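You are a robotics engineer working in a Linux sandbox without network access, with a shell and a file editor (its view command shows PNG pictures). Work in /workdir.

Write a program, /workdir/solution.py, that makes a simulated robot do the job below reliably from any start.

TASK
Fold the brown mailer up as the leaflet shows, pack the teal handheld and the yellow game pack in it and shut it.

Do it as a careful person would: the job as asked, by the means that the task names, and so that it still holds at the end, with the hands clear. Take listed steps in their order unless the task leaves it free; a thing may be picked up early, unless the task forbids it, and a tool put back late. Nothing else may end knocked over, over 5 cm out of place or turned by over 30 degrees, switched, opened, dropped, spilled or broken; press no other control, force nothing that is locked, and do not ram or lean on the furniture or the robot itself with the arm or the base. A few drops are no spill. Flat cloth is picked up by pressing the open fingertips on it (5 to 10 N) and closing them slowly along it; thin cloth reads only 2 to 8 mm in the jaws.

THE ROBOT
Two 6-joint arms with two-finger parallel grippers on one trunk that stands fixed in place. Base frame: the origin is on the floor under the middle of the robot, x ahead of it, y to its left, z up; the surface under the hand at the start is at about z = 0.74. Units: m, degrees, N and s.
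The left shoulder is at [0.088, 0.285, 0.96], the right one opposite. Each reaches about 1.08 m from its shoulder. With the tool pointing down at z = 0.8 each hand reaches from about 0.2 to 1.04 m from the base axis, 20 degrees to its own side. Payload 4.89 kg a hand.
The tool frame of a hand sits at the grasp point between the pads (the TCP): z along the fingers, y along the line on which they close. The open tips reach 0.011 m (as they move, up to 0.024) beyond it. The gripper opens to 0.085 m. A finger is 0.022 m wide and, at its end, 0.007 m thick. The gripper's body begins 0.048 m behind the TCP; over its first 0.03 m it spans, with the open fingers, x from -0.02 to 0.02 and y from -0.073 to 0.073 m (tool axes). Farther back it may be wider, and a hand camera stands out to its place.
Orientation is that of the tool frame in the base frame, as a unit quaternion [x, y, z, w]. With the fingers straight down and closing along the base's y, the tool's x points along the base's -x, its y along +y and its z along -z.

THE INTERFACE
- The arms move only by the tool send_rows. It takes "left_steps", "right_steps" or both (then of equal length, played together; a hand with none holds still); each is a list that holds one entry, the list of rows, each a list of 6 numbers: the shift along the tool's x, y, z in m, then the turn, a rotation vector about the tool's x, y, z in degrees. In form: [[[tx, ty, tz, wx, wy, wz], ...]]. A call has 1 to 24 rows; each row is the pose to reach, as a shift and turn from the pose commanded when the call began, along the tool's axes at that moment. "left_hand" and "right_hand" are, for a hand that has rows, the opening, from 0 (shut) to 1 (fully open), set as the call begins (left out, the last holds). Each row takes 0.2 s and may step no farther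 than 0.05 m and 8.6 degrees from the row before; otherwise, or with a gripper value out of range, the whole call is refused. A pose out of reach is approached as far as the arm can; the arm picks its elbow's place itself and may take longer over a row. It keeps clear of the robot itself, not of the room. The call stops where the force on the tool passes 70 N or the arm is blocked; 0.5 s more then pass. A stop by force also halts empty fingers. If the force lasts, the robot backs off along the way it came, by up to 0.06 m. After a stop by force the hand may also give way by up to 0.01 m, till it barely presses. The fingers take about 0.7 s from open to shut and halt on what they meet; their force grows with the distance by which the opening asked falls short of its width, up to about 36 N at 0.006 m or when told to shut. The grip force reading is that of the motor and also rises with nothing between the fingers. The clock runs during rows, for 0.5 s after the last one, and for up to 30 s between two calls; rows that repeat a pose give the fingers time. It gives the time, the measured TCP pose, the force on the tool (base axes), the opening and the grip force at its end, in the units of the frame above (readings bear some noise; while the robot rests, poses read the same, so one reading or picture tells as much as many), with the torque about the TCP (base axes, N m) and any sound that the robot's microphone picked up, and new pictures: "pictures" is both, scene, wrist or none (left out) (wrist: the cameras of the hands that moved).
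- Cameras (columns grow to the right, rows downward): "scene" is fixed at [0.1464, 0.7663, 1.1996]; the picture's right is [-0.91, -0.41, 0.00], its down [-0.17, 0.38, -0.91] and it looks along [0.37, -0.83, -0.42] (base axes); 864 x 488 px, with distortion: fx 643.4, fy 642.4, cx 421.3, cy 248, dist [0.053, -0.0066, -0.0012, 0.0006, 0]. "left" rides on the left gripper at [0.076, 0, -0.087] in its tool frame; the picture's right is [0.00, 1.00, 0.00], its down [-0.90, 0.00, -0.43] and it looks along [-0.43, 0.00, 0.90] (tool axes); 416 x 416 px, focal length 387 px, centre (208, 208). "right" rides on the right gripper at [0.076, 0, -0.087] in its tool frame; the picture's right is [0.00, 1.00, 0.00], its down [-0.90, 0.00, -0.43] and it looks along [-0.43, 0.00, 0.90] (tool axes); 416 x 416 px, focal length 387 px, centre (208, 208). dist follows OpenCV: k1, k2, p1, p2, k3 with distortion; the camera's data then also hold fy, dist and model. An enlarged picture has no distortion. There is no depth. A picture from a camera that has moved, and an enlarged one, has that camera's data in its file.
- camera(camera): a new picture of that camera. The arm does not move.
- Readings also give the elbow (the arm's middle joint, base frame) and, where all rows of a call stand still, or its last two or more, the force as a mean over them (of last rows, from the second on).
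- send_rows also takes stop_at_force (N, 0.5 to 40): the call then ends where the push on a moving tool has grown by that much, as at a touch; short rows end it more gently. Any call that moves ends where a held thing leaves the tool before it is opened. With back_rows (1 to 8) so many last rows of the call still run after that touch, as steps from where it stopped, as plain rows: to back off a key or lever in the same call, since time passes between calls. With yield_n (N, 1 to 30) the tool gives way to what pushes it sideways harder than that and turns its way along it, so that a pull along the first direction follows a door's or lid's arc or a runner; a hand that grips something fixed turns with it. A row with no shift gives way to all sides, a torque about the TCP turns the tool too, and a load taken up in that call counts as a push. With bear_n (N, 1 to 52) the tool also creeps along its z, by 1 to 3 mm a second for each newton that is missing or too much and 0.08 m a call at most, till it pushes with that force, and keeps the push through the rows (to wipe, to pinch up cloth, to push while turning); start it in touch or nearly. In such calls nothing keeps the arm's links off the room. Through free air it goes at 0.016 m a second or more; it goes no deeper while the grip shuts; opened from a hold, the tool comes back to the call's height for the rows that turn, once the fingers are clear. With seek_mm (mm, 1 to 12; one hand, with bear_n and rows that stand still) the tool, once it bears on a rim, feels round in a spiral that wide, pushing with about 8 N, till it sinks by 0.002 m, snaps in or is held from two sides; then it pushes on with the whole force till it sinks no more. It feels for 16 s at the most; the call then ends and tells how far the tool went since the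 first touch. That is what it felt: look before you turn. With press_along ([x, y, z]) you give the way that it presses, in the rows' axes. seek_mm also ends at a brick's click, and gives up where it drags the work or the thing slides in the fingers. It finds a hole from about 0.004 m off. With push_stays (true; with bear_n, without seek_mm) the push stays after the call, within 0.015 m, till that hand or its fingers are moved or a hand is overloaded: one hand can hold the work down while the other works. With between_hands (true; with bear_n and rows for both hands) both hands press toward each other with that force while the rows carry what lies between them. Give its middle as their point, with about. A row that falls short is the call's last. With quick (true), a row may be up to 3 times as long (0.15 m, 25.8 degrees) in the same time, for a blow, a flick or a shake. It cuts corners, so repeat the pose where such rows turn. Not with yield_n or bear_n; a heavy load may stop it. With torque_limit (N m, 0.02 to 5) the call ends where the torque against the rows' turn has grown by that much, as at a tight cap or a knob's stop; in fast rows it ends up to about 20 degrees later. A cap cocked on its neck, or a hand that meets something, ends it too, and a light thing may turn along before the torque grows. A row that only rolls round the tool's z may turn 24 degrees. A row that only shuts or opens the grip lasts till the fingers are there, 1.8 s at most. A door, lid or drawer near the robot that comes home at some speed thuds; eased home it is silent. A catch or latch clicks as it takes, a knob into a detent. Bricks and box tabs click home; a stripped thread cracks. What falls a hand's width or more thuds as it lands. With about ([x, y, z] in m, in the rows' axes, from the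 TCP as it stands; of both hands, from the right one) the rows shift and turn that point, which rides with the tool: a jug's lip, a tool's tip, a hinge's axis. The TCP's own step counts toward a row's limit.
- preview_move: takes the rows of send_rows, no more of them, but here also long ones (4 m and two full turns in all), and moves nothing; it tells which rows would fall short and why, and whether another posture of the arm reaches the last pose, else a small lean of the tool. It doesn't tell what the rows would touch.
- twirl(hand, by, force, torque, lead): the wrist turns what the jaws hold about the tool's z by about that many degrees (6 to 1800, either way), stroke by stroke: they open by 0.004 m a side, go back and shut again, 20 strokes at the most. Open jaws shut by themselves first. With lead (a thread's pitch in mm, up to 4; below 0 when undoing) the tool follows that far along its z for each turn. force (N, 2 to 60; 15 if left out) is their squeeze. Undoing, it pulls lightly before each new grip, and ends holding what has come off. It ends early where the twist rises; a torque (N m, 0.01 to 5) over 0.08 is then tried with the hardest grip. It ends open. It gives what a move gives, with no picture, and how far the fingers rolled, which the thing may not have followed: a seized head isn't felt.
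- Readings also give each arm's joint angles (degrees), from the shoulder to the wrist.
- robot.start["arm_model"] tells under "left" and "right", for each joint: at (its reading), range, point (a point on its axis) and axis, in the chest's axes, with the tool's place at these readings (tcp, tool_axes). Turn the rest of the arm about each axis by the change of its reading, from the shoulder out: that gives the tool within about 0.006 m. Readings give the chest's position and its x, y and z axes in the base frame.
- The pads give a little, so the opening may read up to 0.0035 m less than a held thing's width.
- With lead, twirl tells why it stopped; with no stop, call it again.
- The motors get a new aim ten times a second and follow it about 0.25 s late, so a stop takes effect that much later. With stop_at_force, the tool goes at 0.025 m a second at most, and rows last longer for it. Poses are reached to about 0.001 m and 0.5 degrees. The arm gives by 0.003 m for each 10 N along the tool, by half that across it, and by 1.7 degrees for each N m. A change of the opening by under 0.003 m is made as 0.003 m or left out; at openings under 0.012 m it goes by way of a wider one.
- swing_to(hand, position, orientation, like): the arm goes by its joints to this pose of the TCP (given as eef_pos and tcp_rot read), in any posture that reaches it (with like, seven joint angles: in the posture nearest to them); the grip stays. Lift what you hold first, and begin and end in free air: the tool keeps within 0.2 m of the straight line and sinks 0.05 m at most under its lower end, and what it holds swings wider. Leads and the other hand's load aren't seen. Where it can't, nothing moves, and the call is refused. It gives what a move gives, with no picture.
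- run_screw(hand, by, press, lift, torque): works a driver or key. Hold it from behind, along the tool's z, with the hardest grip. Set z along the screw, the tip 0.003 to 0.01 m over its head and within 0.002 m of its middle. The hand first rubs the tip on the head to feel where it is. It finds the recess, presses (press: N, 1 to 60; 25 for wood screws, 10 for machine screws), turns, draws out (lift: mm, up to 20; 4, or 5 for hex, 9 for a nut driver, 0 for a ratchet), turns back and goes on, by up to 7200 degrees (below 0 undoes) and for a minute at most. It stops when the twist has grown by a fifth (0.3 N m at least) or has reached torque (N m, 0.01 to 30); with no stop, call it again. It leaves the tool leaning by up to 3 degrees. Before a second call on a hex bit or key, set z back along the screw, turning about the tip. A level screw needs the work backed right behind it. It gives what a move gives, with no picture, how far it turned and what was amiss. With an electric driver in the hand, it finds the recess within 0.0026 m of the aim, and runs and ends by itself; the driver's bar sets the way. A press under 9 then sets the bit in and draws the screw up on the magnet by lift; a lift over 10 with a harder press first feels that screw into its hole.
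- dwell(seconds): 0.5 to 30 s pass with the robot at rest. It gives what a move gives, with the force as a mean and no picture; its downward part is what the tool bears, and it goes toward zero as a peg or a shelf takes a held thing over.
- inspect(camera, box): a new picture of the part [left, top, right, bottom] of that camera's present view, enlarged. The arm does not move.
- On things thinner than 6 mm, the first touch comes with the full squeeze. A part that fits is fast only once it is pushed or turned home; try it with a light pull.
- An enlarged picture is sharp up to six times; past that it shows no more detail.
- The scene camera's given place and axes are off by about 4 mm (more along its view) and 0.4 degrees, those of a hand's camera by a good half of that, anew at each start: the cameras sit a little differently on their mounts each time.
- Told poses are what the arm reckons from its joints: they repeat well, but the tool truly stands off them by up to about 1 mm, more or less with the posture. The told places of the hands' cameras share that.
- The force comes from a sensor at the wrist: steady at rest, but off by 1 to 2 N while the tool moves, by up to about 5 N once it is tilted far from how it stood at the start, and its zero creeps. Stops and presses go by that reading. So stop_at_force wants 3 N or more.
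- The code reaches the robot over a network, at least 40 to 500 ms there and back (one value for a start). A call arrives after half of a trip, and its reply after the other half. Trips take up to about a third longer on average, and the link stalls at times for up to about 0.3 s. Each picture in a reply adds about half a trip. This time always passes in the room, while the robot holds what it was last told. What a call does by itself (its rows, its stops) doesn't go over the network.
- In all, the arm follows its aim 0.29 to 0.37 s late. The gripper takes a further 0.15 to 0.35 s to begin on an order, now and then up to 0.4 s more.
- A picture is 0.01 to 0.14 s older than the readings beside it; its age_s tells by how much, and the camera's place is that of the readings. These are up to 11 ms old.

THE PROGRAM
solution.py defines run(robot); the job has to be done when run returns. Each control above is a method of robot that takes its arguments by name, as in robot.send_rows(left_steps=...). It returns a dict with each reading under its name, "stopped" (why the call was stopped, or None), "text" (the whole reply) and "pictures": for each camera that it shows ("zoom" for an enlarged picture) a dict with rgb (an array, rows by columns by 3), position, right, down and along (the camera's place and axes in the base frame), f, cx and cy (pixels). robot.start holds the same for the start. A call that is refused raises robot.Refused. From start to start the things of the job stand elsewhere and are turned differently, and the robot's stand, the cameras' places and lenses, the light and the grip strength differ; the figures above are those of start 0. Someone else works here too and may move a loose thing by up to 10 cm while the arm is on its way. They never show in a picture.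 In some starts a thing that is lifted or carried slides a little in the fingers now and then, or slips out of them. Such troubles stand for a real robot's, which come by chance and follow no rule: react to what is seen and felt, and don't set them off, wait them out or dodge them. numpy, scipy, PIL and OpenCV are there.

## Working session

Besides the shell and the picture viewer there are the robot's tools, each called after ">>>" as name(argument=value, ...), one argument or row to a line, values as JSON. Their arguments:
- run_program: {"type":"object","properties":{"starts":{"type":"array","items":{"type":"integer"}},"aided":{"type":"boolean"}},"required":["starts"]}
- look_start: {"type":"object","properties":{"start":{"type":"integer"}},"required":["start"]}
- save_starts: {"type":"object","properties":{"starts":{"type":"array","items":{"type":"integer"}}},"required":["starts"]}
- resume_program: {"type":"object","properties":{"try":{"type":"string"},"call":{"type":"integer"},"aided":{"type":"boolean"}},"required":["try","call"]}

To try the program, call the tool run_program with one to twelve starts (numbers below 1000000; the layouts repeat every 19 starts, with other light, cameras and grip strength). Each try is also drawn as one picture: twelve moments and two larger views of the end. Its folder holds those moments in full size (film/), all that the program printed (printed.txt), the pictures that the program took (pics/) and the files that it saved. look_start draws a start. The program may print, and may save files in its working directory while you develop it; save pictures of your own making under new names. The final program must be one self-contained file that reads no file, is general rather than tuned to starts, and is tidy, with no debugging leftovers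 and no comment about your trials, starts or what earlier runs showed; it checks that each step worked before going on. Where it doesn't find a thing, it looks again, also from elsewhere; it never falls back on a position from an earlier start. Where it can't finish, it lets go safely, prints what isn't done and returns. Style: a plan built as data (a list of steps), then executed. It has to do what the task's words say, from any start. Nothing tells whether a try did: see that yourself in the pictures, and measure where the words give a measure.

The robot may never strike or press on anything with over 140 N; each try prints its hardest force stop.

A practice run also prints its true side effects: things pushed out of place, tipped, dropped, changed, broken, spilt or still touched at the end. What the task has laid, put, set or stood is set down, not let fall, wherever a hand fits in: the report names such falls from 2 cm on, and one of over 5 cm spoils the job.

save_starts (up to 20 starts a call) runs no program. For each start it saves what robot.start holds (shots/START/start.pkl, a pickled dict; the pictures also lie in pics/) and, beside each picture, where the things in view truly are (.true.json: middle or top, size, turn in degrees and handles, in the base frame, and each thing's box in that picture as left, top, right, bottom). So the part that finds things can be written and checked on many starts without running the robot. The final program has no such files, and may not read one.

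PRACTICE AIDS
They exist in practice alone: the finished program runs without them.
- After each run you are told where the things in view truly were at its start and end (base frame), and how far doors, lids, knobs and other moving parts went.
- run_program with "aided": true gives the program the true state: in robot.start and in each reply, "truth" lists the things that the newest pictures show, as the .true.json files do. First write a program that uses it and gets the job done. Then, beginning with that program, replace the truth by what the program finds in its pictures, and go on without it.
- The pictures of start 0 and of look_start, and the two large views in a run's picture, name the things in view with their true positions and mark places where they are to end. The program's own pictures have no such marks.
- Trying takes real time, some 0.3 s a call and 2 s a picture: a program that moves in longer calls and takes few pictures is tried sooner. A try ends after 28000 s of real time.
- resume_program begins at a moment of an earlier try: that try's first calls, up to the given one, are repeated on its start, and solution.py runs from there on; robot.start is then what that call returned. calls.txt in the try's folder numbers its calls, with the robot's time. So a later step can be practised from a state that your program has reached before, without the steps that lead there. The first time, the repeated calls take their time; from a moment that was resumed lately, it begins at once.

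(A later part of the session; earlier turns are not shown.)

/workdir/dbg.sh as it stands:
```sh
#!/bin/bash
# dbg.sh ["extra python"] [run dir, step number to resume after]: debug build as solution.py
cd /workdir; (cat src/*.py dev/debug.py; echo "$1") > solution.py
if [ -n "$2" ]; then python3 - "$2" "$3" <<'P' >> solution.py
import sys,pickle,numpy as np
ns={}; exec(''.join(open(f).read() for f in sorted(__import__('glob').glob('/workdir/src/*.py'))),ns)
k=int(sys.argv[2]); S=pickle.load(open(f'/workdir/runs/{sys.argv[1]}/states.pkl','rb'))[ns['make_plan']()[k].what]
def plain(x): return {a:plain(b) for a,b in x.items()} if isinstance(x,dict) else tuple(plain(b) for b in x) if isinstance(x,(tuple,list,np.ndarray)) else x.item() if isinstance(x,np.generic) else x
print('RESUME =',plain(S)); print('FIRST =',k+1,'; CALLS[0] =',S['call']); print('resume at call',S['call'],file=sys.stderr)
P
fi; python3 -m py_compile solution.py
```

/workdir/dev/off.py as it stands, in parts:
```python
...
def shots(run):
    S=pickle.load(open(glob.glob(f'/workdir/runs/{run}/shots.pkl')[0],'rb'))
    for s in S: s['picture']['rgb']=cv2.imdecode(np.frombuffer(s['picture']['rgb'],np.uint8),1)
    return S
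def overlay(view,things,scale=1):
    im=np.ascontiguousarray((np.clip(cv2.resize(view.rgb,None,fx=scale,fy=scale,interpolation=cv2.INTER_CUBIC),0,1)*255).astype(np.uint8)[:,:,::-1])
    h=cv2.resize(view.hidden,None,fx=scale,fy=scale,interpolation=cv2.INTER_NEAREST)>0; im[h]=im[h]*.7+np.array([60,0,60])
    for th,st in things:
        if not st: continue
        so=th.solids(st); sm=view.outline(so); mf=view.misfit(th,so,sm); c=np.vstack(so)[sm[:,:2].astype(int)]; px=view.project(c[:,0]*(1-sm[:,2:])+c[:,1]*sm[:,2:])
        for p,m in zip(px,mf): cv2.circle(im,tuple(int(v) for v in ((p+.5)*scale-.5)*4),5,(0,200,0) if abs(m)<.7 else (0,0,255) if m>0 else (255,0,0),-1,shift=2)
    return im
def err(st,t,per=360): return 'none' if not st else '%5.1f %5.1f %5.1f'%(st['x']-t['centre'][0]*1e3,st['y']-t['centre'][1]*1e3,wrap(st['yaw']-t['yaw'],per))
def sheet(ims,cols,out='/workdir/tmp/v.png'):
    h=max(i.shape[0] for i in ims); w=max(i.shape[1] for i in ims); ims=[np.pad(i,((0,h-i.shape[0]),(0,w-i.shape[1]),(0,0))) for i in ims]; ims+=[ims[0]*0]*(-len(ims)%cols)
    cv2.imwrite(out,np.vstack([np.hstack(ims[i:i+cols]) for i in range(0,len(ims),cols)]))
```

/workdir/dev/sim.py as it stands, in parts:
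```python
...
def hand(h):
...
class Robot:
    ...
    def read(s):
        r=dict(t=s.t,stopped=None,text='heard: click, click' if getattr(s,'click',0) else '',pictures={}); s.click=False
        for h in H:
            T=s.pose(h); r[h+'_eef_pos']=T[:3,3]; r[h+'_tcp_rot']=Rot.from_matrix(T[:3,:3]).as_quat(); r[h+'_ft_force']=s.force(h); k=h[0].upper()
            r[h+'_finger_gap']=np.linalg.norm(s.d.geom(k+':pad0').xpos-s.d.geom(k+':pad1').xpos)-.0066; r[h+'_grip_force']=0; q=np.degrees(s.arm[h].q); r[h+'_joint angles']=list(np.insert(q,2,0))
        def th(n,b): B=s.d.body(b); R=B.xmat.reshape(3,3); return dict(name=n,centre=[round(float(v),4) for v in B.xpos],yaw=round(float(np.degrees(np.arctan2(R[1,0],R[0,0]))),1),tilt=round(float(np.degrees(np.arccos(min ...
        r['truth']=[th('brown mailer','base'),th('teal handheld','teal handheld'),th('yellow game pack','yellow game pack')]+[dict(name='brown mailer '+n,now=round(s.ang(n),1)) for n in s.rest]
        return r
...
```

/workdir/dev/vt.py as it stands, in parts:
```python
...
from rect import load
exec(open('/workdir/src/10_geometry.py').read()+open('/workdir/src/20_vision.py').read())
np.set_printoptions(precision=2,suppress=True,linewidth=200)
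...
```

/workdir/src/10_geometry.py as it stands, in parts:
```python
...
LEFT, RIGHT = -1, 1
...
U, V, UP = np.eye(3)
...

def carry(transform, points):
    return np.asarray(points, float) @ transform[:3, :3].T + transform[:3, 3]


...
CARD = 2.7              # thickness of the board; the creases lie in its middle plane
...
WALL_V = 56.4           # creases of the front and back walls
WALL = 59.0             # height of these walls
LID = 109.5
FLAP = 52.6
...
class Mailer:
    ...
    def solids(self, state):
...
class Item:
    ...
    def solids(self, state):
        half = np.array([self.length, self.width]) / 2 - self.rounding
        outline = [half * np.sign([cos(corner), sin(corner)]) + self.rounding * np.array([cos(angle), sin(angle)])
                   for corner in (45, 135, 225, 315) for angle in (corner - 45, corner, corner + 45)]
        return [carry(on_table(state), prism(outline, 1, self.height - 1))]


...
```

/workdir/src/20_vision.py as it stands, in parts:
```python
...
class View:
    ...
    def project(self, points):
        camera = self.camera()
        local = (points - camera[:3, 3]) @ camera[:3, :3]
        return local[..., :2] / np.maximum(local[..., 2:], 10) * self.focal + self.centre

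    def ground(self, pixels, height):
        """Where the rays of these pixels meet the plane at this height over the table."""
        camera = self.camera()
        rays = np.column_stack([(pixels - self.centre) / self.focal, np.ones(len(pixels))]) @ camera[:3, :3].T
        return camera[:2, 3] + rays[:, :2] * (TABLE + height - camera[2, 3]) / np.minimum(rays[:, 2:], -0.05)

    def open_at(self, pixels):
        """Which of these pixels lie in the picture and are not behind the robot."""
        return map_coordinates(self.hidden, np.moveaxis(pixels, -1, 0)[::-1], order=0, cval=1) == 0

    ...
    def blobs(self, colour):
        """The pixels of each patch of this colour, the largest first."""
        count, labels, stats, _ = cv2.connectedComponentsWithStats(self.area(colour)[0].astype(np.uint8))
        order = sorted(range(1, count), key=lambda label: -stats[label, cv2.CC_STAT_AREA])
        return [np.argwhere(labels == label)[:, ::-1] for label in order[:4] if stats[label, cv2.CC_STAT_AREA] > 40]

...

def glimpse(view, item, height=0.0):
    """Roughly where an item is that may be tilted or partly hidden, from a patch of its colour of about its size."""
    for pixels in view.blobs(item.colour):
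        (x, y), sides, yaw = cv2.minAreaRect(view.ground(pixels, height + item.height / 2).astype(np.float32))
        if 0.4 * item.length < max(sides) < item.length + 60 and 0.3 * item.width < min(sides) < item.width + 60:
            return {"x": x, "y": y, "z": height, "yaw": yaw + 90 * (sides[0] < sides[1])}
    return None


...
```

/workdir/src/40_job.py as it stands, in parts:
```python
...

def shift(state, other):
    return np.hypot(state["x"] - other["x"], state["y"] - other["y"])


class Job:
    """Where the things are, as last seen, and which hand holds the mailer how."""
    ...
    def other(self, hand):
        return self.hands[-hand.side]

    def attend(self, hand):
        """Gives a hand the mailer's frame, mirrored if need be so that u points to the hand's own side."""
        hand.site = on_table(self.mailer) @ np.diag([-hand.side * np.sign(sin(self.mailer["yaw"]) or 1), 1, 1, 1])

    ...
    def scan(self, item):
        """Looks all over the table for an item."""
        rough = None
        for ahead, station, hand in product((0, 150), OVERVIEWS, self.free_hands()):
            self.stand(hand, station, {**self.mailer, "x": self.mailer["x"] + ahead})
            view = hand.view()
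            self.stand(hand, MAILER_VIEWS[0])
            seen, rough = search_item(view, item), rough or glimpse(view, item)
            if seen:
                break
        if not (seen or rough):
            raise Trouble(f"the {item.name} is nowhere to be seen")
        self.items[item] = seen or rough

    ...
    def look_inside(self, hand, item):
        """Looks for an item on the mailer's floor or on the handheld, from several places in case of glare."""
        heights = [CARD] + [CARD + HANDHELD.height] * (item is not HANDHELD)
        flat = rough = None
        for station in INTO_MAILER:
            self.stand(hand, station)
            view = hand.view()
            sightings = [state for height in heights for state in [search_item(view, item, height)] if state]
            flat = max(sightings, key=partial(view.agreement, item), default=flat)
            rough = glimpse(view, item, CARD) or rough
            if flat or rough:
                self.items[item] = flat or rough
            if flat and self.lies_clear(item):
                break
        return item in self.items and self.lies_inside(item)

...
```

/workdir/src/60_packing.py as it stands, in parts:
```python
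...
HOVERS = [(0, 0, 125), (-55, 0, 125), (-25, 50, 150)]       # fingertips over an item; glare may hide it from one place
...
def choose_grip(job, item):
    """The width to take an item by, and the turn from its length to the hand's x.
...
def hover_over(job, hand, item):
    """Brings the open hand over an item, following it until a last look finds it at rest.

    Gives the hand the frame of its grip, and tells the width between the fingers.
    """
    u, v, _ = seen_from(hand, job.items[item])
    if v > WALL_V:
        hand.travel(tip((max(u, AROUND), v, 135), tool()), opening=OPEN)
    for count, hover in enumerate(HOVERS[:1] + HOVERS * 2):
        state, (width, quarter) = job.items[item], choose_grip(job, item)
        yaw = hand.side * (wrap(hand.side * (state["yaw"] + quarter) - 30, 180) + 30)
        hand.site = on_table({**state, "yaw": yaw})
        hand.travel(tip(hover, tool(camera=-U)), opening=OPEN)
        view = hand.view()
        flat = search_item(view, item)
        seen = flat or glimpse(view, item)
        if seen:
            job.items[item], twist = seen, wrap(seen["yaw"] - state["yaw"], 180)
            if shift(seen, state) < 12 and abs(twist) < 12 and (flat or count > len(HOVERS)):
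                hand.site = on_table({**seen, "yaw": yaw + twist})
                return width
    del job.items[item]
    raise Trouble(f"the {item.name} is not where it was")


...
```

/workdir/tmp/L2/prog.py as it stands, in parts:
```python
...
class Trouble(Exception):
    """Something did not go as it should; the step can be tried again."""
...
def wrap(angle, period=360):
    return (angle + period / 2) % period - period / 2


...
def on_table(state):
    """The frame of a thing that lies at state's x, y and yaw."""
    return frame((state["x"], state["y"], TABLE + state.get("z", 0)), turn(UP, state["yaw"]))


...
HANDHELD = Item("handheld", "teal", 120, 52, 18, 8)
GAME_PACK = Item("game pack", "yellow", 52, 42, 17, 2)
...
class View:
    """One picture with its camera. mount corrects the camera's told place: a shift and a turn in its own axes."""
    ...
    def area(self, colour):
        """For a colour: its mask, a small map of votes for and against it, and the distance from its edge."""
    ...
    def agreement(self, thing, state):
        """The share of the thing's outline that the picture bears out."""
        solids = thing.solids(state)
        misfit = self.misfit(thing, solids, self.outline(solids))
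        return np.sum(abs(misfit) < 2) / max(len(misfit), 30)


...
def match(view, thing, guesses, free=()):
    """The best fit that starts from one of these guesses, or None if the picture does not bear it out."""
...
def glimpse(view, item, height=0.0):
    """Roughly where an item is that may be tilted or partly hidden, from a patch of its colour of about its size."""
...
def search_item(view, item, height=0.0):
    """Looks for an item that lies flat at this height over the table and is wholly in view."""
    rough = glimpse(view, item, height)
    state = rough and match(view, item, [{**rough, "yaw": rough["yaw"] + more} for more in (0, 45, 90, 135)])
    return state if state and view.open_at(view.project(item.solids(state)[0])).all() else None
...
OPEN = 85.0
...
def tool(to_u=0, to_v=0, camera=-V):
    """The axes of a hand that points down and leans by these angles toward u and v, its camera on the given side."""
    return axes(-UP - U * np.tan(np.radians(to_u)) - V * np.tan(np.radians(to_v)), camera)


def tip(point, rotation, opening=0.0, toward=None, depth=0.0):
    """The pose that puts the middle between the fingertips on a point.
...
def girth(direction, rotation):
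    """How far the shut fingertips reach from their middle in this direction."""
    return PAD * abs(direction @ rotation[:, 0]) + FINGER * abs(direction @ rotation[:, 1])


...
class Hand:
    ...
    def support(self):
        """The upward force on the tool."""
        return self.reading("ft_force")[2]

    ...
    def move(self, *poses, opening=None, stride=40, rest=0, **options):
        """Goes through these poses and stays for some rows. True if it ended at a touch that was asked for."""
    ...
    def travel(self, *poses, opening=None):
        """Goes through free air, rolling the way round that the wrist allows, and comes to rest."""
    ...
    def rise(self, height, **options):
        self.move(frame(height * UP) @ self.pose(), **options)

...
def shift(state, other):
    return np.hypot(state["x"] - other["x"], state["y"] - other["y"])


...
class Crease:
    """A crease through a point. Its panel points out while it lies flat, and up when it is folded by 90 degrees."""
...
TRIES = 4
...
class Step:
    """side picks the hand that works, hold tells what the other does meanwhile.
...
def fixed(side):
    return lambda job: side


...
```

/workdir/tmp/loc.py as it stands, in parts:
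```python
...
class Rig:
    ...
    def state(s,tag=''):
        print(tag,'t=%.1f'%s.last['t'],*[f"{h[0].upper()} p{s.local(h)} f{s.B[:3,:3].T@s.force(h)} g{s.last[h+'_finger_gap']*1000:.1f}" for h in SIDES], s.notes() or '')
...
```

```bash
cd /workdir; grep -A34 "== lift the right side" runs/056_start26/log.txt | cut -c1-130 | head -36; echo;  grep -A62 -m1 "== roll the left" runs/056_start26/log.txt | cut -c1-170
```

```text
== lift the right side's edge
  #119 254s l 1 tip [4.5 2.1 6.2] F [-2.3  2.8  8.2] g0.0 other -0
  #120 256s l 5 tip [ 50.1   2.  129.1] F [-0.8 -0.8 -2.2] g0.0 other -0
  #121 257s l 2 tip [ 71.9   2.3 129. ] F [-1.1  0.2 -1.7] g0.0 other -0
  look 27 r x1 moved 0.4 err (-0.4 0.3 -0.4) lid=-26/-26 flap=11/8 back=85/86 front=101/80
  #123 260s l 7 tip [29.4 -0.4  8.6] F [-1.1 -0.2 -0.9] g0.0 other -0
  #124 262s l 6 tip [29.1 -0.3  5.8] F [ 2.8 -8.2 40.1] g0.0 other -0
  look 28 r x1 moved 0.4 err (-0.3 0.6 -0.4) lid=-27/-26 flap=10/8 back=86/86 front=101/80
  #126 264s r 8 tip [228.9  -0.5  89.2] F [-0.1  0.4  0.1] g0.0 other 41
  #127 266s r 3 tip [229.6   0.3   9.5] F [-0.3  0.   0. ] g0.0 other 42
  #128 267s r 3 tip [227.6  -0.2   4. ] F [0.2 0.8 0.5] g0.0 other 41
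  #129 270s r 12 tip [228.2   0.4  -0. ] F [ 0.1 -0.1  7.5] g0.0 other 40
  #130 276s r 24 tip [191.7  -0.5  49.7] F [ 0.3  0.6 -0.5] g0.0 other 40
  #131 277s r 1 tip [191.7  -0.5  49.7] F [ 0.   0.2 -0.3] g0.0 other 40
  #132 278s r 3 tip [224.2  -0.5 129. ] F [-0.8  0.3 -0.5] g0.0 other 39
  #133 280s r 8 tip [ 302. -118. 1035.] F [ 0.5 -0.4 -0.2] g85.1 other 40
  look 29 r x1 moved 0.6 err (0.2 0.4 -0.4) lid=-26/-26 flap=7/8 back=86/86 front=101/80 ri=-3/-0
==> FAILED @407,-3,-89 
  #135 282s l 1 tip [29.   0.2  6.2] F [-1.1 -0.9  9.1] g0.0 other -0
  #136 283s l 5 tip [ 73.    1.7 128.6] F [-1.4 -0.3 -1.9] g0.0 other -0
  #137 285s l 6 tip [ 304.  114. 1017.] F [-0.1 -0.2 -1.3] g84.8 other -0
== lift the right side's edge
  look 30 r x1 moved 0.3 err (0.3 0.2 -0.4) lid=-26/-26 flap=10/8 back=86/86 front=101/80 ri=-2/-0
  #139 288s l 6 tip [ 72.8   1.6 147.2] F [-0.4 -0.1 -1.3] g0.0 other 0
  look 31 r x1 moved 0.2 err (0.3 0.3 -0.4) lid=-27/-26 flap=11/8 back=86/86 front=101/80
  #141 290s l 8 tip [27.8  0.3  9.7] F [-0.9 -0.3 -1.2] g0.0 other 0
  #142 292s l 6 tip [27.5  0.4  5.7] F [ 2.  -8.  40.6] g0.0 other 0
  look 32 r x1 moved 0.3 err (-0.6 0.2 -0.4) lid=-26/-26 flap=8/8 back=86/86 front=101/80
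  #144 295s r 8 tip [229.5   0.4  90.2] F [-0.3  0.1  0. ] g0.0 other 41
  #145 297s r 4 tip [230.2  -0.6  10.1] F [-0.4  0.4  0. ] g0.0 other 41
  #146 298s r 3 tip [228.1  -0.2   3.4] F [-0.1  0.4  0.4] g0.0 other 41
  #147 301s r 12 tip [228.3  -0.4   0.2] F [-0.9 -2.4  8.4] g0.0 other 40
  #148 307s r 24 tip [192.9  -0.4  52.1] F [ 5.  -0.5  5.8] g0.0 other 40
  #149 308s r 1 tip [192.9  -0.4  52. ] F [ 5.3 -0.3  5.8] g0.0 other 41
  #150 310s r 3 tip [223.7   0.4 130.4] F [ 0.1  0.3 -0.1] g0.0 other 40
  #151 312s r 8 tip [ 303. -119. 1037.] F [ 0.9 -0.2 -0.2] g85.1 other 40

== roll the left side wall in and lock it
  #212 438s l 9 tip [238.8   0.3  90.4] F [-2.3 -0.2 -1.3] g0.0 other 39
  #213 439s l 4 tip [205.5   0.1   6. ] F [-0.6 -0.  -1.3] g0.0 other 39
  #214 442s l 9 tip [159.9   0.5  71.8] F [-0.4 -0.2 -2. ] g0.0 other 39
  #215 444s l 7 tip [110.7   1.   55.4] F [-1.7  0.4  1.5] g50.4 other 39
  #216 446s l 7 tip [79.7  0.7 51.7] F [-0.7 -0.5 -0.1] g50.4 other 38
  #217 448s l 2 tip [79.9  0.9 45.7] F [-2.6  1.4  0.7] g43.5 other 38
  #218 450s l 2 tip [82.   1.3 40.1] F [-1.7  0.1  0.4] g36.0 other 38
  #219 451s l 2 tip [83.5  1.  32.4] F [-0.6 -0.5  1.6] g30.4 other 38
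  #220 453s l 2 tip [85.4  1.1 25.8] F [1.5 0.6 3.5] g25.3 other 38
  #221 454s l 2 tip [87.3  1.  23.1] F [1.9 0.5 8.5] g21.6 other 38
  #222 456s l 7 tip [87.2 19.5 25.4] F [0.5 0.6 1.4] g21.1 other 2 stopped in row 7 (right hand): the force on the tool passed its limit at 70 N (the readings are from af
==> FAILED @411,-4,-89 
  #223 457s l 1 tip [86.8 19.2 30.9] F [-2.4  0.  -1.6] g21.1 other 8
  #224 459s l 3 tip [86.9 18.3 33.7] F [-1.3  0.1  2.2] g41.9 other 4
  #225 preview every row is in reach
  #226 461s l 4 tip [ 86.9 -18.7  93.3] F [-0.9 -0.3  0.7] g41.6 other 3
  #227 464s l 8 tip [ 306.  114. 1037.] F [-0.4 -1.4 -0.9] g85.1 other 4
  #228 465s r 1 tip [28.6  1.8 17.5] F [ 0.4  0.4 -1.1] g0.0 other -1
  #229 466s r 5 tip [ 73.    2.9 144.1] F [-0.2  0.2 -0.8] g0.0 other -0
  #230 469s r 6 tip [ 308. -122. 1032.] F [ 0.5  0.  -0.6] g85.1 other -0
== roll the left side wall in and lock it
  look 42 l x1 moved 5.0 err (0.2 0.2 0.2) lid=-26/-26 flap=4/8 front=89/89 lo=49/52 lr=45/12 li=58/77 back=89/89
  #232 472s r 6 tip [ 71.1   1.9 147.4] F [ 0.3 -0.5 -0.7] g0.0 other -1
  look 43 l x1 moved 0.1 err (0.3 0.1 0.2) lid=-26/-26 flap=4/8 front=89/89
  #234 474s r 8 tip [28.5 -0.   9.5] F [ 0.4 -0.  -0.4] g0.0 other -1
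  #235 476s r 6 tip [28.6  0.2  5.4] F [ 3.  -7.1 39.3] g0.0 other -1
  look 44 l x1 moved 0.6 err (0.0 0.1 -0.0) lid=-26/-26 flap=2/8 front=89/89
  #237 479s l 9 tip [238.1  -0.2  90. ] F [-2.3  0.1 -1.5] g0.0 other 40
  #238 481s l 4 tip [205.5   0.1   6.2] F [-1.7 -0.3 -1.5] g0.0 other 39
  #239 483s l 9 tip [160.2   0.7  71.6] F [-2.1 -0.4 -1.2] g0.0 other 39
  #240 485s l 7 tip [110.6   0.1  53.9] F [-2.9  0.4 -1.3] g49.6 other 39
  #241 487s l 7 tip [80.4  0.3 51.6] F [-0.7  1.1 -0.1] g49.9 other 39
  #242 489s l 2 tip [80.3  0.1 45.8] F [-1.6 -0.5 -1. ] g43.2 other 39
  #243 491s l 2 tip [82.1  0.3 39.4] F [-0.4  0.7  0.5] g36.8 other 39
  #244 492s l 2 tip [83.5  0.2 32. ] F [-1.   0.8  1.2] g30.1 other 39
  #245 494s l 2 tip [85.   0.4 24.3] F [-1.9  0.6  0.7] g25.3 other 39
  #246 496s l 2 tip [86.7  0.  21. ] F [-1.9  1.9 -0.2] g20.8 other 39 stopped in row 2 (left hand): the held thing left the tool; the commanded pose is now the measured 
  #247 497s l 1 tip [86.9 -0.1 20.5] F [-2.9 -0.1  2.6] g20.3 other 39
  #248 499s l 7 tip [86.7 28.  28.3] F [-1.8 -5.8  3.4] g21.1 other 39
  #249 501s l 8 tip [92.9 28.8 25. ] F [ 0.6 -5.5 22.1] g9.1 other 38
  #250 505s l 13 tip [92.9 28.9 24.3] F [ 5.2 -3.  51. ] g9.1 other 41
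  #251 508s l 13 tip [91.9 26.2 16.3] F [-3.8 -4.4 52.1] g12.8 other 40 heard: click, click
  #252 509s l 1 tip [92.7 29.9 24.7] F [ 0.1 -0.6  2.4] g12.8 other 42
  #253 510s l 2 tip [92.4 29.4 95.9] F [-0.8 -0.2  1.3] g30.1 other 41
  #254 514s l 9 tip [ 307.  116. 1019.] F [-0.4 -1.1  0. ] g85.1 other 41
  look 45 l x1 moved 1.8 err (-0.6 -0.9 0.2) lid=-25/-25 flap=2/8 front=89/89 lo=89/90 lr=90/93 li=90/86 back=89/89
==>  @410,-1,-88 
== fold the lid's left wing in
  #256 515s r 1 tip [27.9  1.5  5.8] F [0.1 3.2 9.3] g0.0 other -0
  #257 517s r 5 tip [ 72.4   1.9 128.5] F [-0.1 -0.3 -0.7] g0.0 other -0
  #258 519s l 2 tip [ 306.  116. 1036.] F [-0.1 -1.2 -0.8] g85.1 other -1
  #259 521s r 10 tip [117.9 -25.6 131.7] F [-0.8  1.   0. ] g33.9 other -1
  look 46 l x1 moved 0.1 err (-0.6 -0.8 0.2) lid=-25/-25 flap=3/8 front=89/89
  #261 524s r 7 tip [ 93.1 -16.   10.3] F [-0.1  1.   0.5] g33.9 other -1
  #262 526s r 4 tip [ 93.2 -15.7   9.2] F [-0.3  1.1  0.9] g9.1 other -1
  #263 528s r 6 tip [ 93.  -15.6   9.1] F [ 5.1 -5.2 45.5] g9.1 other -1
  look 47 l x1 moved 1.3 err (-0.5 -1.1 0.2) lid=-25/-25 flap=4/8 front=89/89
  #265 532s l 10 tip [198.7  39.5 131.1] F [-2.6 -0.  -1.9] g0.0 other 44
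  #266 533s l 5 tip [117.7 113.2  86.4] F [-2.9 -0.3 -1.8] g0.0 other 46
  #267 538s l 17 tip [53.6 58.6 99.6] F [-1.5 -1.2 -0.2] g0.0 other 47
  #268 542s r 0 tip [ 92.3 -14.6   8. ] F [ 4.8 -5.1 42.5] g9.1 other -0
  #269 544s l 8 tip [170.3  20.5 130.1] F [-2.9  0.2 -1.5] g0.0 other 41
```

```bash
cd /workdir; cat dev/off.py; cat > tmp/t.py <<'E'
import sys; sys.path.insert(0,'dev')
from off import *
S=shots('056_start21')
for i in range(24,30):
    s=S[i]; v=s['view'] if 'view' in s else None
    print(i, s.keys()); break
E
python3 tmp/t.py
```

```text
"""Offline replay helpers."""
import sys,pickle,glob,time; sys.path.insert(0,'/workdir/dev')
exec(''.join(open(f).read()+'\n' for f in sorted(glob.glob('/workdir/src/*.py'))))
np.set_printoptions(precision=2,suppress=True,linewidth=200)
def shots(run):
    S=pickle.load(open(glob.glob(f'/workdir/runs/{run}/shots.pkl')[0],'rb'))
    for s in S: s['picture']['rgb']=cv2.imdecode(np.frombuffer(s['picture']['rgb'],np.uint8),1)
    return S
def overlay(view,things,scale=1):
    im=np.ascontiguousarray((np.clip(cv2.resize(view.rgb,None,fx=scale,fy=scale,interpolation=cv2.INTER_CUBIC),0,1)*255).astype(np.uint8)[:,:,::-1])
    h=cv2.resize(view.hidden,None,fx=scale,fy=scale,interpolation=cv2.INTER_NEAREST)>0; im[h]=im[h]*.7+np.array([60,0,60])
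    for th,st in things:
        if not st: continue
        so=th.solids(st); sm=view.outline(so); mf=view.misfit(th,so,sm); c=np.vstack(so)[sm[:,:2].astype(int)]; px=view.project(c[:,0]*(1-sm[:,2:])+c[:,1]*sm[:,2:])
        for p,m in zip(px,mf): cv2.circle(im,tuple(int(v) for v in ((p+.5)*scale-.5)*4),5,(0,200,0) if abs(m)<.7 else (0,0,255) if m>0 else (255,0,0),-1,shift=2)
    return im
def err(st,t,per=360): return 'none' if not st else '%5.1f %5.1f %5.1f'%(st['x']-t['centre'][0]*1e3,st['y']-t['centre'][1]*1e3,wrap(st['yaw']-t['yaw'],per))
def sheet(ims,cols,out='/workdir/tmp/v.png'):
    h=max(i.shape[0] for i in ims); w=max(i.shape[1] for i in ims); ims=[np.pad(i,((0,h-i.shape[0]),(0,w-i.shape[1]),(0,0))) for i in ims]; ims+=[ims[0]*0]*(-len(ims)%cols)
    cv2.imwrite(out,np.vstack([np.hstack(ims[i:i+cols]) for i in range(0,len(ims),cols)]))
24 dict_keys(['picture', 'call', 'mount', 'occluders', 'truth'])
```

```bash
cd /workdir; cat > tmp/t.py <<'E'
import sys; sys.path.insert(0,'dev')
from off import *
S=shots('056_start21'); ims=[]
for i in range(24,30):
    s=S[i]; v=View(s['picture'],s['mount'],s['occluders']); t=s['truth']['yellow game pack']
    g=glimpse(v,GAME_PACK); m=g and match(v,GAME_PACK,[{**g,'yaw':g['yaw']+k} for k in (0,45,90,135)])
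    print(i,t['centre'],err(g,t,180),'|',err(m,t,180),'|',err(search_item(v,GAME_PACK),t,180), m and v.agreement(GAME_PACK,m))
    im=overlay(v,[(GAME_PACK,m or g)]); e=v.area('yellow')[0]; im[cv2.Canny(e.astype(np.uint8)*255,1,2)>0]=(255,0,255); ims.append(im)
sheet(ims,3)
E
python3 tmp/t.py
```

```text
24 [0.494, 0.152, 0.748] none | none | none None
25 [0.494, 0.152, 0.748]  14.2 -25.0  40.6 | none | none None
26 [0.494, 0.152, 0.748]   1.3  -1.8  -0.4 |   0.9   0.1  -0.6 |   0.9   0.1  -0.6 0.8382352941176471
27 [0.494, 0.152, 0.748] none | none | none None
28 [0.494, 0.152, 0.748] none | none | none None
29 [0.494, 0.152, 0.748]   0.2  -1.0  -0.6 |   0.6   0.6  -0.5 |   0.6   0.6  -0.5 1.0
```

View /workdir/tmp/v.png

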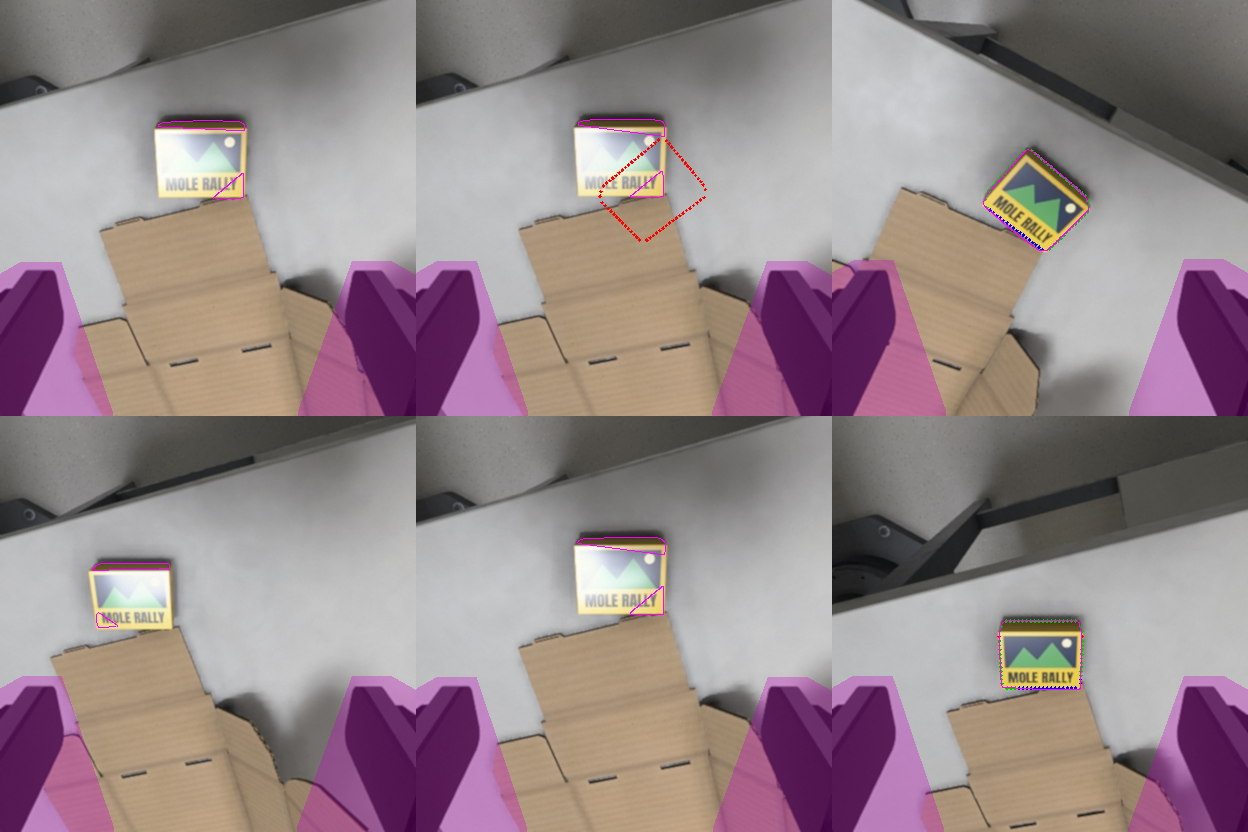

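```bash
cd /workdir; python3 - <<'P'
def sub(f,a,b):
    s=open(f).read(); assert s.count(a)==1,(f,a,s.count(a)); open(f,'w').write(s.replace(a,b))
sub('src/20_vision.py','''        if 0.4 * item.length < max(sides) < item.length + 60 and 0.3 * item.width < min(sides) < item.width + 60:
''','''        if np.prod(sides) > 0.4 * item.length * item.width and (np.sort(sides) < (item.width + 60, item.length + 60)).all():
''')
s=open('src/60_packing.py').read(); i=s.index('    for count, hover in enumerate'); j=s.index('    del job.items[item]\n    raise Trouble(f"the {item.name} is not where')
open('src/60_packing.py','w').write(s[:i]+'''    misses = 0
    for _ in range(9):
        state, (width, quarter) = job.items[item], choose_grip(job, item)
        yaw = hand.side * (wrap(hand.side * (state["yaw"] + quarter) - 30, 180) + 30)
        hand.site = on_table({**state, "yaw": yaw})
        hand.travel(tip(HOVERS[misses % len(HOVERS)], tool(camera=-U)), opening=OPEN)
        view = hand.view()
        seen = search_item(view, item)
        if not seen:
            misses, rough = misses + 1, glimpse(view, item)
            seen = rough if rough and (misses > len(HOVERS) or shift(rough, state) > 30) else None
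        if seen:
            job.items[item], twist = seen, wrap(seen["yaw"] - state["yaw"], 180)
            if shift(seen, state) < 12 and abs(twist) < 12:
                hand.site = on_table({**seen, "yaw": yaw + twist})
                return width
'''+s[j:])
P
cat > tmp/t.py <<'E'
import sys; sys.path.insert(0,'dev')
from off import *
cv2.setNumThreads(1)
for run in sys.argv[1:]:
    S=shots(run); n=0; o=[]
    for i,s in enumerate(S):
        if i==0: continue
        v=View(s['picture'],s['mount'],s['occluders'])
        for it,k in ((GAME_PACK,'yellow game pack'),(HANDHELD,'teal handheld')):
            t=s['truth'].get(k); g=glimpse(v,it)
            if g and t:
                n+=1; d=np.hypot(g['x']-t['centre'][0]*1e3,g['y']-t['centre'][1]*1e3)
                if d>45: o.append('%d%s:%.0f@%.0f,%.0f%s'%(i,k[0],d,g['x'],g['y'],'!' if search_item(v,it) else ''))
    print(run,n,*o)
E
nproc; (python3 tmp/t.py 056_start2{0,1,4,5} 054_start22 054_start28 > tmp/o1.txt & python3 tmp/t.py 056_start{26,27,29,30} 054_start31 054_start36 052_start0 > tmp/o2.txt; wait); cat tmp/o1.txt tmp/o2.txt | cut -c1-400
```

```text
2
056_start20 44 35y:734@551,-513 52y:599@479,-376
056_start21 60 2y:623@611,-460 2t:52@622,-384 58y:636@570,-465 64y:732@759,-535 66y:637@621,-464
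056_start24 48 48y:591@513,-347 52y:601@488,-355
056_start25 41 2t:47@540,-171 7y:661@637,-347 45t:992@588,796 52y:650@480,-333
054_start22 54 4y:459@596,-366 8y:461@590,-367 59y:503@614,-363
054_start28 50 8y:642@530,-315 9y:640@530,-313 10y:639@529,-312 32y:676@478,-350 33y:677@475,-350 34y:631@475,-305 35y:650@463,-324 36y:653@462,-326 37y:652@464,-325 38y:625@523,-299 39y:648@532,-321 40y:646@531,-318 51y:743@653,-399
056_start26 41 4y:639@592,-378 43y:607@620,-342 59y:619@617,-355
056_start27 44 4y:614@614,-373 56y:605@475,-362
056_start29 56 4y:658@765,-333 7y:609@668,-305 8y:600@671,-296 9y:602@670,-299 10y:602@669,-298 15y:619@656,-318 35y:728@805,-394 36y:732@800,-399 37y:732@801,-398 38y:731@799,-399 39y:732@794,-401 40y:736@789,-406 41y:735@789,-406 42y:736@795,-404 56y:610@664,-308
056_start30 37 11y:577@588,-393 12y:591@592,-407 35y:596@571,-409 36y:618@570,-431 37y:617@569,-430 38y:616@569,-429 39y:713@631,-535 40y:614@560,-425 42y:614@560,-425 44y:578@619,-398 52y:590@593,-406
054_start31 42 4y:608@508,-349 33y:644@520,-367 34y:642@520,-364 35y:641@520,-363 36y:640@520,-362 37y:642@520,-364 38y:643@518,-365 54y:632@507,-350 61y:628@516,-348
054_start36 56 4y:599@500,-400 32y:616@470,-417 33y:629@461,-429 34y:628@460,-428 35y:626@466,-427 40y:596@524,-401 41y:609@518,-414 42y:610@519,-415 49y:578@485,-380 50y:578@486,-381 51y:608@492,-411 52y:592@486,-395 53y:578@486,-381 54y:608@491,-411 55y:592@486,-395 60y:594@505,-398
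052_start0 37 30y:583@667,-310 32y:696@798,-403 33y:695@799,-402 47y:563@639,-291
```

```bash
cd /workdir; python3 - <<'P'
def sub(f,a,b):
    s=open(f).read(); assert s.count(a)==1,(f,a,s.count(a)); open(f,'w').write(s.replace(a,b))
s=open('src/20_vision.py').read(); i=s.index('def glimpse(')
open('src/20_vision.py','w').write(s[:i]+'''def patches(view, item, height):
    """The rough places of the patches that have an item's colour and about its size."""
    for pixels in view.blobs(item.colour):
        (x, y), sides, yaw = cv2.minAreaRect(view.ground(pixels, height + item.height / 2).astype(np.float32))
        if np.prod(sides) > 0.4 * item.length * item.width and max(np.sort(sides) - (item.width, item.length)) < 60:
            yield {"x": x, "y": y, "z": height, "yaw": yaw + 90 * (sides[0] < sides[1])}


def glimpse(view, item, near, height=0.0):
    """Roughly where an item is that should be near some place, and may be tilted or partly hidden."""
    return next((rough for rough in patches(view, item, height) if shift(rough, near) < 170), None)


def search_item(view, item, height=0.0):
    """Looks for an item that lies flat at this height over the table and is wholly in view, all over the picture."""
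    for rough in patches(view, item, height):
        state = match(view, item, [{**rough, "yaw": rough["yaw"] + more} for more in (0, 45, 90, 135)])
        if state and view.open_at(view.project(item.solids(state)[0])).all():
            return state
    return None


''')
sub('src/40_job.py','''def shift(state, other):
    return np.hypot(state["x"] - other["x"], state["y"] - other["y"])


''','')
sub('src/10_geometry.py','''def carry(transform''','''def shift(state, other):
    return np.hypot(state["x"] - other["x"], state["y"] - other["y"])


def carry(transform''')
sub('src/40_job.py','rough or glimpse(view, item)','rough or glimpse(view, item, self.mailer)')
sub('src/40_job.py','glimpse(view, item, CARD) or rough','glimpse(view, item, self.mailer, CARD) or rough')
sub('src/60_packing.py','glimpse(view, item)\n','glimpse(view, item, state)\n')
P
cat > tmp/exp.py <<'E'
def exp(job, hand):
    job.attend(hand); crease = Crease((0, WALL_V + WALL, 0), V); length = LID + FLAP + 12
    for name, rotation in (("15,0", tool(15, 0, -U)), ("15,3", tool(15, 3, -U)), ("15,-3", tool(15, -3, -U)), ("22,0", tool(22, 0, -U)), ("15,0 cam -V", tool(15, 0, -V)), ("15,0 roll10", tool(15, 0, (-1, 0.18, 0))), ("15,0 roll-30", tool(15, 0, (-1, -0.58, 0))), ("15,0 light", tool(15, 0, -U))):
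        def at(out, height):
            return tip(crease.point + crease.out * (out + girth(crease.out, rotation)) + UP * (height + girth(UP, rotation)), rotation)
        res = []
        for k in range(4):
            try:
                hand.travel(at(length + 6, 15), opening=0); free = hand.support()
                hand.move(at(length + 4, 4), stride=3)
                depth = 0.5 if "light" in name else 2
                hand.move(at(length + 4, -depth), stride=0.7, rest=2); f = hand.support() - free
                hand.move(*[at(length - 5 * share, -depth) for share in np.linspace(0, 1, 5)], rest=2)
                res.append("%.0f>%.0f" % (f, hand.support() - free))
            except Trouble as t: res.append("X" + str(t)[:16])
            hand.rise(15)
        print(name, res)
make_plan = lambda: [Step("exp", exp, fixed(RIGHT))]; TRIES = 1
E
./dbg.sh "$(cat tmp/exp.py)" 056_start21 1; sed -n 12,22p runs/056_start21/log.txt | cut -c1-120
```

```text
  #14 24s r 5 tip [ 405. -236. 1037.] F [ 0.3  0.5 -0.3] g85.3 other 0
  #15 27s l 14 tip [ 60.  -22.6 140.2] F [-0.  -0.5  0.7] g0.0 other -0
  look 7 r x1 moved 0.4 err (0.7 1.0 -0.1) lid=0/-0 flap=0/-0 back=-1/-0 front=0/0
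  #17 30s l 8 tip [  0.5 -27.5   8.7] F [-0.2 -0.7  0.4] g0.0 other -0
  #18 32s l 6 tip [  0.6 -27.7   4.5] F [ 6.3  0.7 41. ] g0.0 other -0
  look 8 r x1 moved 0.4 err (1.0 1.1 -0.1) lid=1/-0 flap=0/-0 back=-1/-0 front=0/0
  #20 preview right hand would fall short: row 2 (row 2: the arm would meet the robot's body; short by 0.063 m and 0.0 d
  #21 preview every row is in reach
  #22 38s r 15 tip [ -0.3 288.7  92.8] F [ 0.9 -0.1 -1.2] g0.0 other 41
  #23 40s r 3 tip [ -0.7 289.9  13.5] F [ 0.4  0.  -1. ] g0.0 other 41
  #24 41s r 3 tip [ -0.4 287.8   6.9] F [ 0.2 -0.5 -0.4] g0.0 other 41resume at call 13
```

>>> resume_program(
  try="056_start21",
  call=13,
)

```text
start 21: the program ran to its end; ended at 275 s after 150 calls; force stops 18, the hardest at 70 N; side effects: none; picture: runs/057_start21/film.png
truly, at the start (base frame, m): brown mailer middle [0.509, -0.121, 0.741], turned 131.0 degrees; teal handheld middle [0.65, -0.34, 0.749], turned 50.0 degrees; brown mailer inside top [0.506, -0.123, 0.743], turned 131.0 degrees; yellow game pack middle [0.494, 0.152, 0.748], turned -14.0 degrees; brown mailer left back ear middle [0.522, -0.265, 0.741], turned to 0.0 degrees (shut 90.0, open 0.0); brown mailer left lid wing middle [0.449, -0.313, 0.741], turned to 0.0 degrees (shut 90.0, open 0.0); brown mailer left outer wall middle [0.591, -0.216, 0.741], turned to -0.0 degrees (shut 90.0, open 0.0); brown mailer left wall top middle [0.612, -0.24, 0.741], turned to 0.0 degrees (shut 90.0, open 0.0); brown mailer left inner wall middle [0.634, -0.265, 0.741], turned to 0.0 degrees (shut 90.0, open 0.0); brown mailer back wall middle [0.444, -0.177, 0.741], turned to -0.0 degrees (shut 90.0, open 0.0); brown mailer lid middle [0.38, -0.232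, 0.741], turned to -0.0 degrees (shut 90.0, open 0.0); brown mailer right front ear middle [0.496, 0.023, 0.741], turned to -0.0 degrees (shut 90.0, open 0.0); brown mailer left front ear middle [0.65, -0.154, 0.741], turned to -0.0 degrees (shut 90.0, open 0.0); brown mailer tuck flap middle [0.319, -0.285, 0.741], turned to -0.0 degrees (shut 90.0, open 0.0); brown mailer right wall top middle [0.405, -0.001, 0.741], turned to 0.0 degrees (shut 90.0, open 0.0); brown mailer right inner wall middle [0.384, 0.023, 0.741], turned to 0.0 degrees (shut 90.0, open 0.0)
truly, at the end (base frame, m): brown mailer middle [0.509, -0.121, 0.741], turned 131.0 degrees; teal handheld middle [0.65, -0.34, 0.749], turned 50.0 degrees; brown mailer inside top [0.506, -0.123, 0.743], turned 131.0 degrees; yellow game pack middle [0.494, 0.152, 0.748], turned -14.0 degrees; brown mailer right wall top middle [0.405, -0.001, 0.741], turned to 0.0 degrees (shut 90.0, open 0.0); brown mailer lid middle [0.38, -0.232, 0.741], turned to -0.0 degrees (shut 90.0, open 0.0); brown mailer right inner wall middle [0.384, 0.023, 0.741], turned to 0.0 degrees (shut 90.0, open 0.0); brown mailer right outer wall middle [0.426, -0.026, 0.741], turned to -0.0 degrees (shut 90.0, open 0.0); brown mailer back wall middle [0.444, -0.177, 0.741], turned to -0.0 degrees (shut 90.0, open 0.0); brown mailer left lid wing middle [0.449, -0.313, 0.741], turned to 0.0 degrees (shut 90.0, open 0.0); brown mailer right back ear middle [0.368, -0.088, 0.741], turned to 0.0 degrees (shut 90.0, open 0.0); brown mailer right front ear middle [0.496, 0.023, 0.741], turned to -0.0 degrees (shut 90.0, open 0.0); brown mailer tuck flap middle [0.319, -0.285, 0.741], turned to -0.0 degrees (shut 90.0, open 0.0); brown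 mailer left back ear middle [0.522, -0.265, 0.741], turned to 0.0 degrees (shut 90.0, open 0.0); brown mailer right lid wing middle [0.31, -0.153, 0.741], turned to 0.0 degrees (shut 90.0, open 0.0); brown mailer front wall middle [0.573, -0.065, 0.741], turned to 0.0 degrees (shut 90.0, open 0.0)
truly, parts that move: brown mailer left back ear turns from 90 (shut) to 0 (open) degrees: 0 at the start, 0 to 0 on the way, 0 at the end; brown mailer left lid wing turns from 90 (shut) to 0 (open) degrees: 0 at the start, 0 to 0 on the way, 0 at the end; brown mailer left outer wall turns from 90 (shut) to 0 (open) degrees: -0 at the start, -0 to -0 on the way, -0 at the end; brown mailer left wall top turns from 90 (shut) to 0 (open) degrees: 0 at the start, 0 to 0 on the way, 0 at the end; brown mailer left inner wall turns from 90 (shut) to 0 (open) degrees: 0 at the start, 0 to 0 on the way, 0 at the end; brown mailer back wall turns from 90 (shut) to 0 (open) degrees: -0 at the start, -0 to -0 on the way, -0 at the end; brown mailer lid turns from 90 (shut) to 0 (open) degrees: -0 at the start, -0 to -0 on the way, -0 at the end; brown mailer right front ear turns from 90 (shut) to 0 (open) degrees: -0 at the start, -0 to -0 on the way, -0 at the end
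15,0 ['Xstopped in row 1', 'Xstopped in row 3', 'Xstopped in row 9', 'Xstopped in row 4']
15,3 ['Xthe right hand c', 'Xthe right hand c', 'Xthe right hand c', 'Xthe right hand c']
15,-3 ['Xstopped in row 4', 'Xstopped in row 4', 'Xstopped in row 7', '7>12']
22,0 ['Xstopped in row 3', 'Xstopped in row 3', 'Xstopped in row 3', 'Xstopped in row 7']
15,0 cam -V ['Xthe right hand c', 'Xthe right hand c', 'Xthe right hand c', 'Xthe right hand c']
15,0 roll10 ['3>5', 'Xstopped in row 4', 'Xstopped in row 4', '3>6']
15,0 roll-30 ['Xthe right hand c', '-0>8', 'Xstopped in row 3', 'Xthe right hand c']
15,0 light ['Xstopped in row 7', 'Xstopped in row 3', 'Xstopped in row 5', 'Xstopped in row 4']
#155 262s exp  @509,-120,131 ?  h? g?
The mailer is folded, packed and shut.
```

```bash
cd /workdir; cut -c1-105 runs/057_start21/log.txt | sed -n 1,24p; grep -m3 "out of reach" runs/057_start21/log.txt | cut -c1-260
```

```text
== exp
  #14 24s r 15 tip [ -1.5 301.7  18.3] F [ 0.3 -0.  -0.6] g0.0 other 0
  #15 26s r 4 tip [  0.4 298.9   6.4] F [ 0.6  0.2 -0.7] g0.0 other 0
  #16 28s r 11 tip [  0.5 298.7   4.9] F [ 2.2 -0.4  2. ] g0.0 other 1 stopped in row 11 (right hand): th
  #17 31s r 1 tip [  0.7 298.2  17.8] F [ 0.4  0.2 -0.7] g0.0 other 0
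  #18 32s r 2 tip [  0.7 300.2  16.2] F [ 0.4 -0.  -0.8] g0.0 other 0
  #19 34s r 4 tip [ -0.  298.8   6.7] F [ 0.5 -0.3 -0.8] g0.0 other 0
  #20 37s r 11 tip [  0.4 298.8   3. ] F [-1.2  0.7  6.5] g0.0 other 0
  #21 38s r 7 tip [  1.2 295.    5.1] F [ 3.4 -2.6  1.7] g0.0 other 0 stopped in row 3 (right hand): the 
  #22 40s r 1 tip [ -0.  295.4  18.3] F [ 0.  -0.4 -1.5] g0.0 other 0
  #23 41s r 2 tip [ -0.7 300.8  15.7] F [ 0.1 -0.6 -0.6] g0.0 other 0
  #24 43s r 4 tip [ -0.2 299.3   6.5] F [ 0.8  0.  -0.7] g0.0 other -0
  #25 45s r 11 tip [  0.1 299.2   3.3] F [ 0.3 -0.3 -0.3] g0.0 other 1 stopped in row 9 (right hand): the
  #26 46s r 1 tip [ -0.4 299.6  18. ] F [ 0.4  0.3 -1.2] g0.0 other 0
  #27 48s r 2 tip [ -0.  300.6  17.4] F [ 0.6 -0.3 -1.6] g0.0 other 0
  #28 49s r 4 tip [  0.2 299.8   7.3] F [ 0.  -0.5 -0.6] g0.0 other 0
  #29 52s r 11 tip [  0.7 299.6   3. ] F [-0.9  0.8  6.7] g0.0 other 0
  #30 54s r 7 tip [ -1.  295.4   4. ] F [-2.2  1.3 -3.8] g0.0 other 1 stopped in row 4 (right hand): the 
  #31 55s r 1 tip [  0.1 294.3  17.8] F [-0.5  0.2 -1.3] g0.0 other 0
  #32 56s r 2 tip [  1.3 297.7  17. ] F [ 0.7 -0.1 -0.7] g0.0 other -0 right hand out of reach, approache
  #33 58s r 4 tip [  0.9 297.3  16.9] F [ 0.8 -0.2 -0.6] g0.0 other -0 right hand out of reach, approache
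  #34 59s r 1 tip [  0.8 298.3  31.1] F [ 0.4  0.  -0.9] g0.0 other -0
  #35 60s r 2 tip [  0.2 299.3  25.8] F [ 0.9 -0.3 -1.2] g0.0 other 0 right hand out of reach, approached
  #36 61s r 7 tip [  0.1 299.5  24.6] F [ 0.6 -0.5 -1.2] g0.0 other 0 right hand out of reach, approached
  #32 56s r 2 tip [  1.3 297.7  17. ] F [ 0.7 -0.1 -0.7] g0.0 other -0 right hand out of reach, approached as far as the arm can: row 1 (row 1: the arm would meet the robot's body; short by 0.003 m and 1.0 degrees)
  #33 58s r 4 tip [  0.9 297.3  16.9] F [ 0.8 -0.2 -0.6] g0.0 other -0 right hand out of reach, approached as far as the arm can: row 2 (row 2: the arm would meet the robot's body; short by 0.004 m and 1.0 degrees)
  #35 60s r 2 tip [  0.2 299.3  25.8] F [ 0.9 -0.3 -1.2] g0.0 other 0 right hand out of reach, approached as far as the arm can: row 1 (row 1: the arm would meet the robot's body; short by 0.008 m and 1.0 degrees)
```

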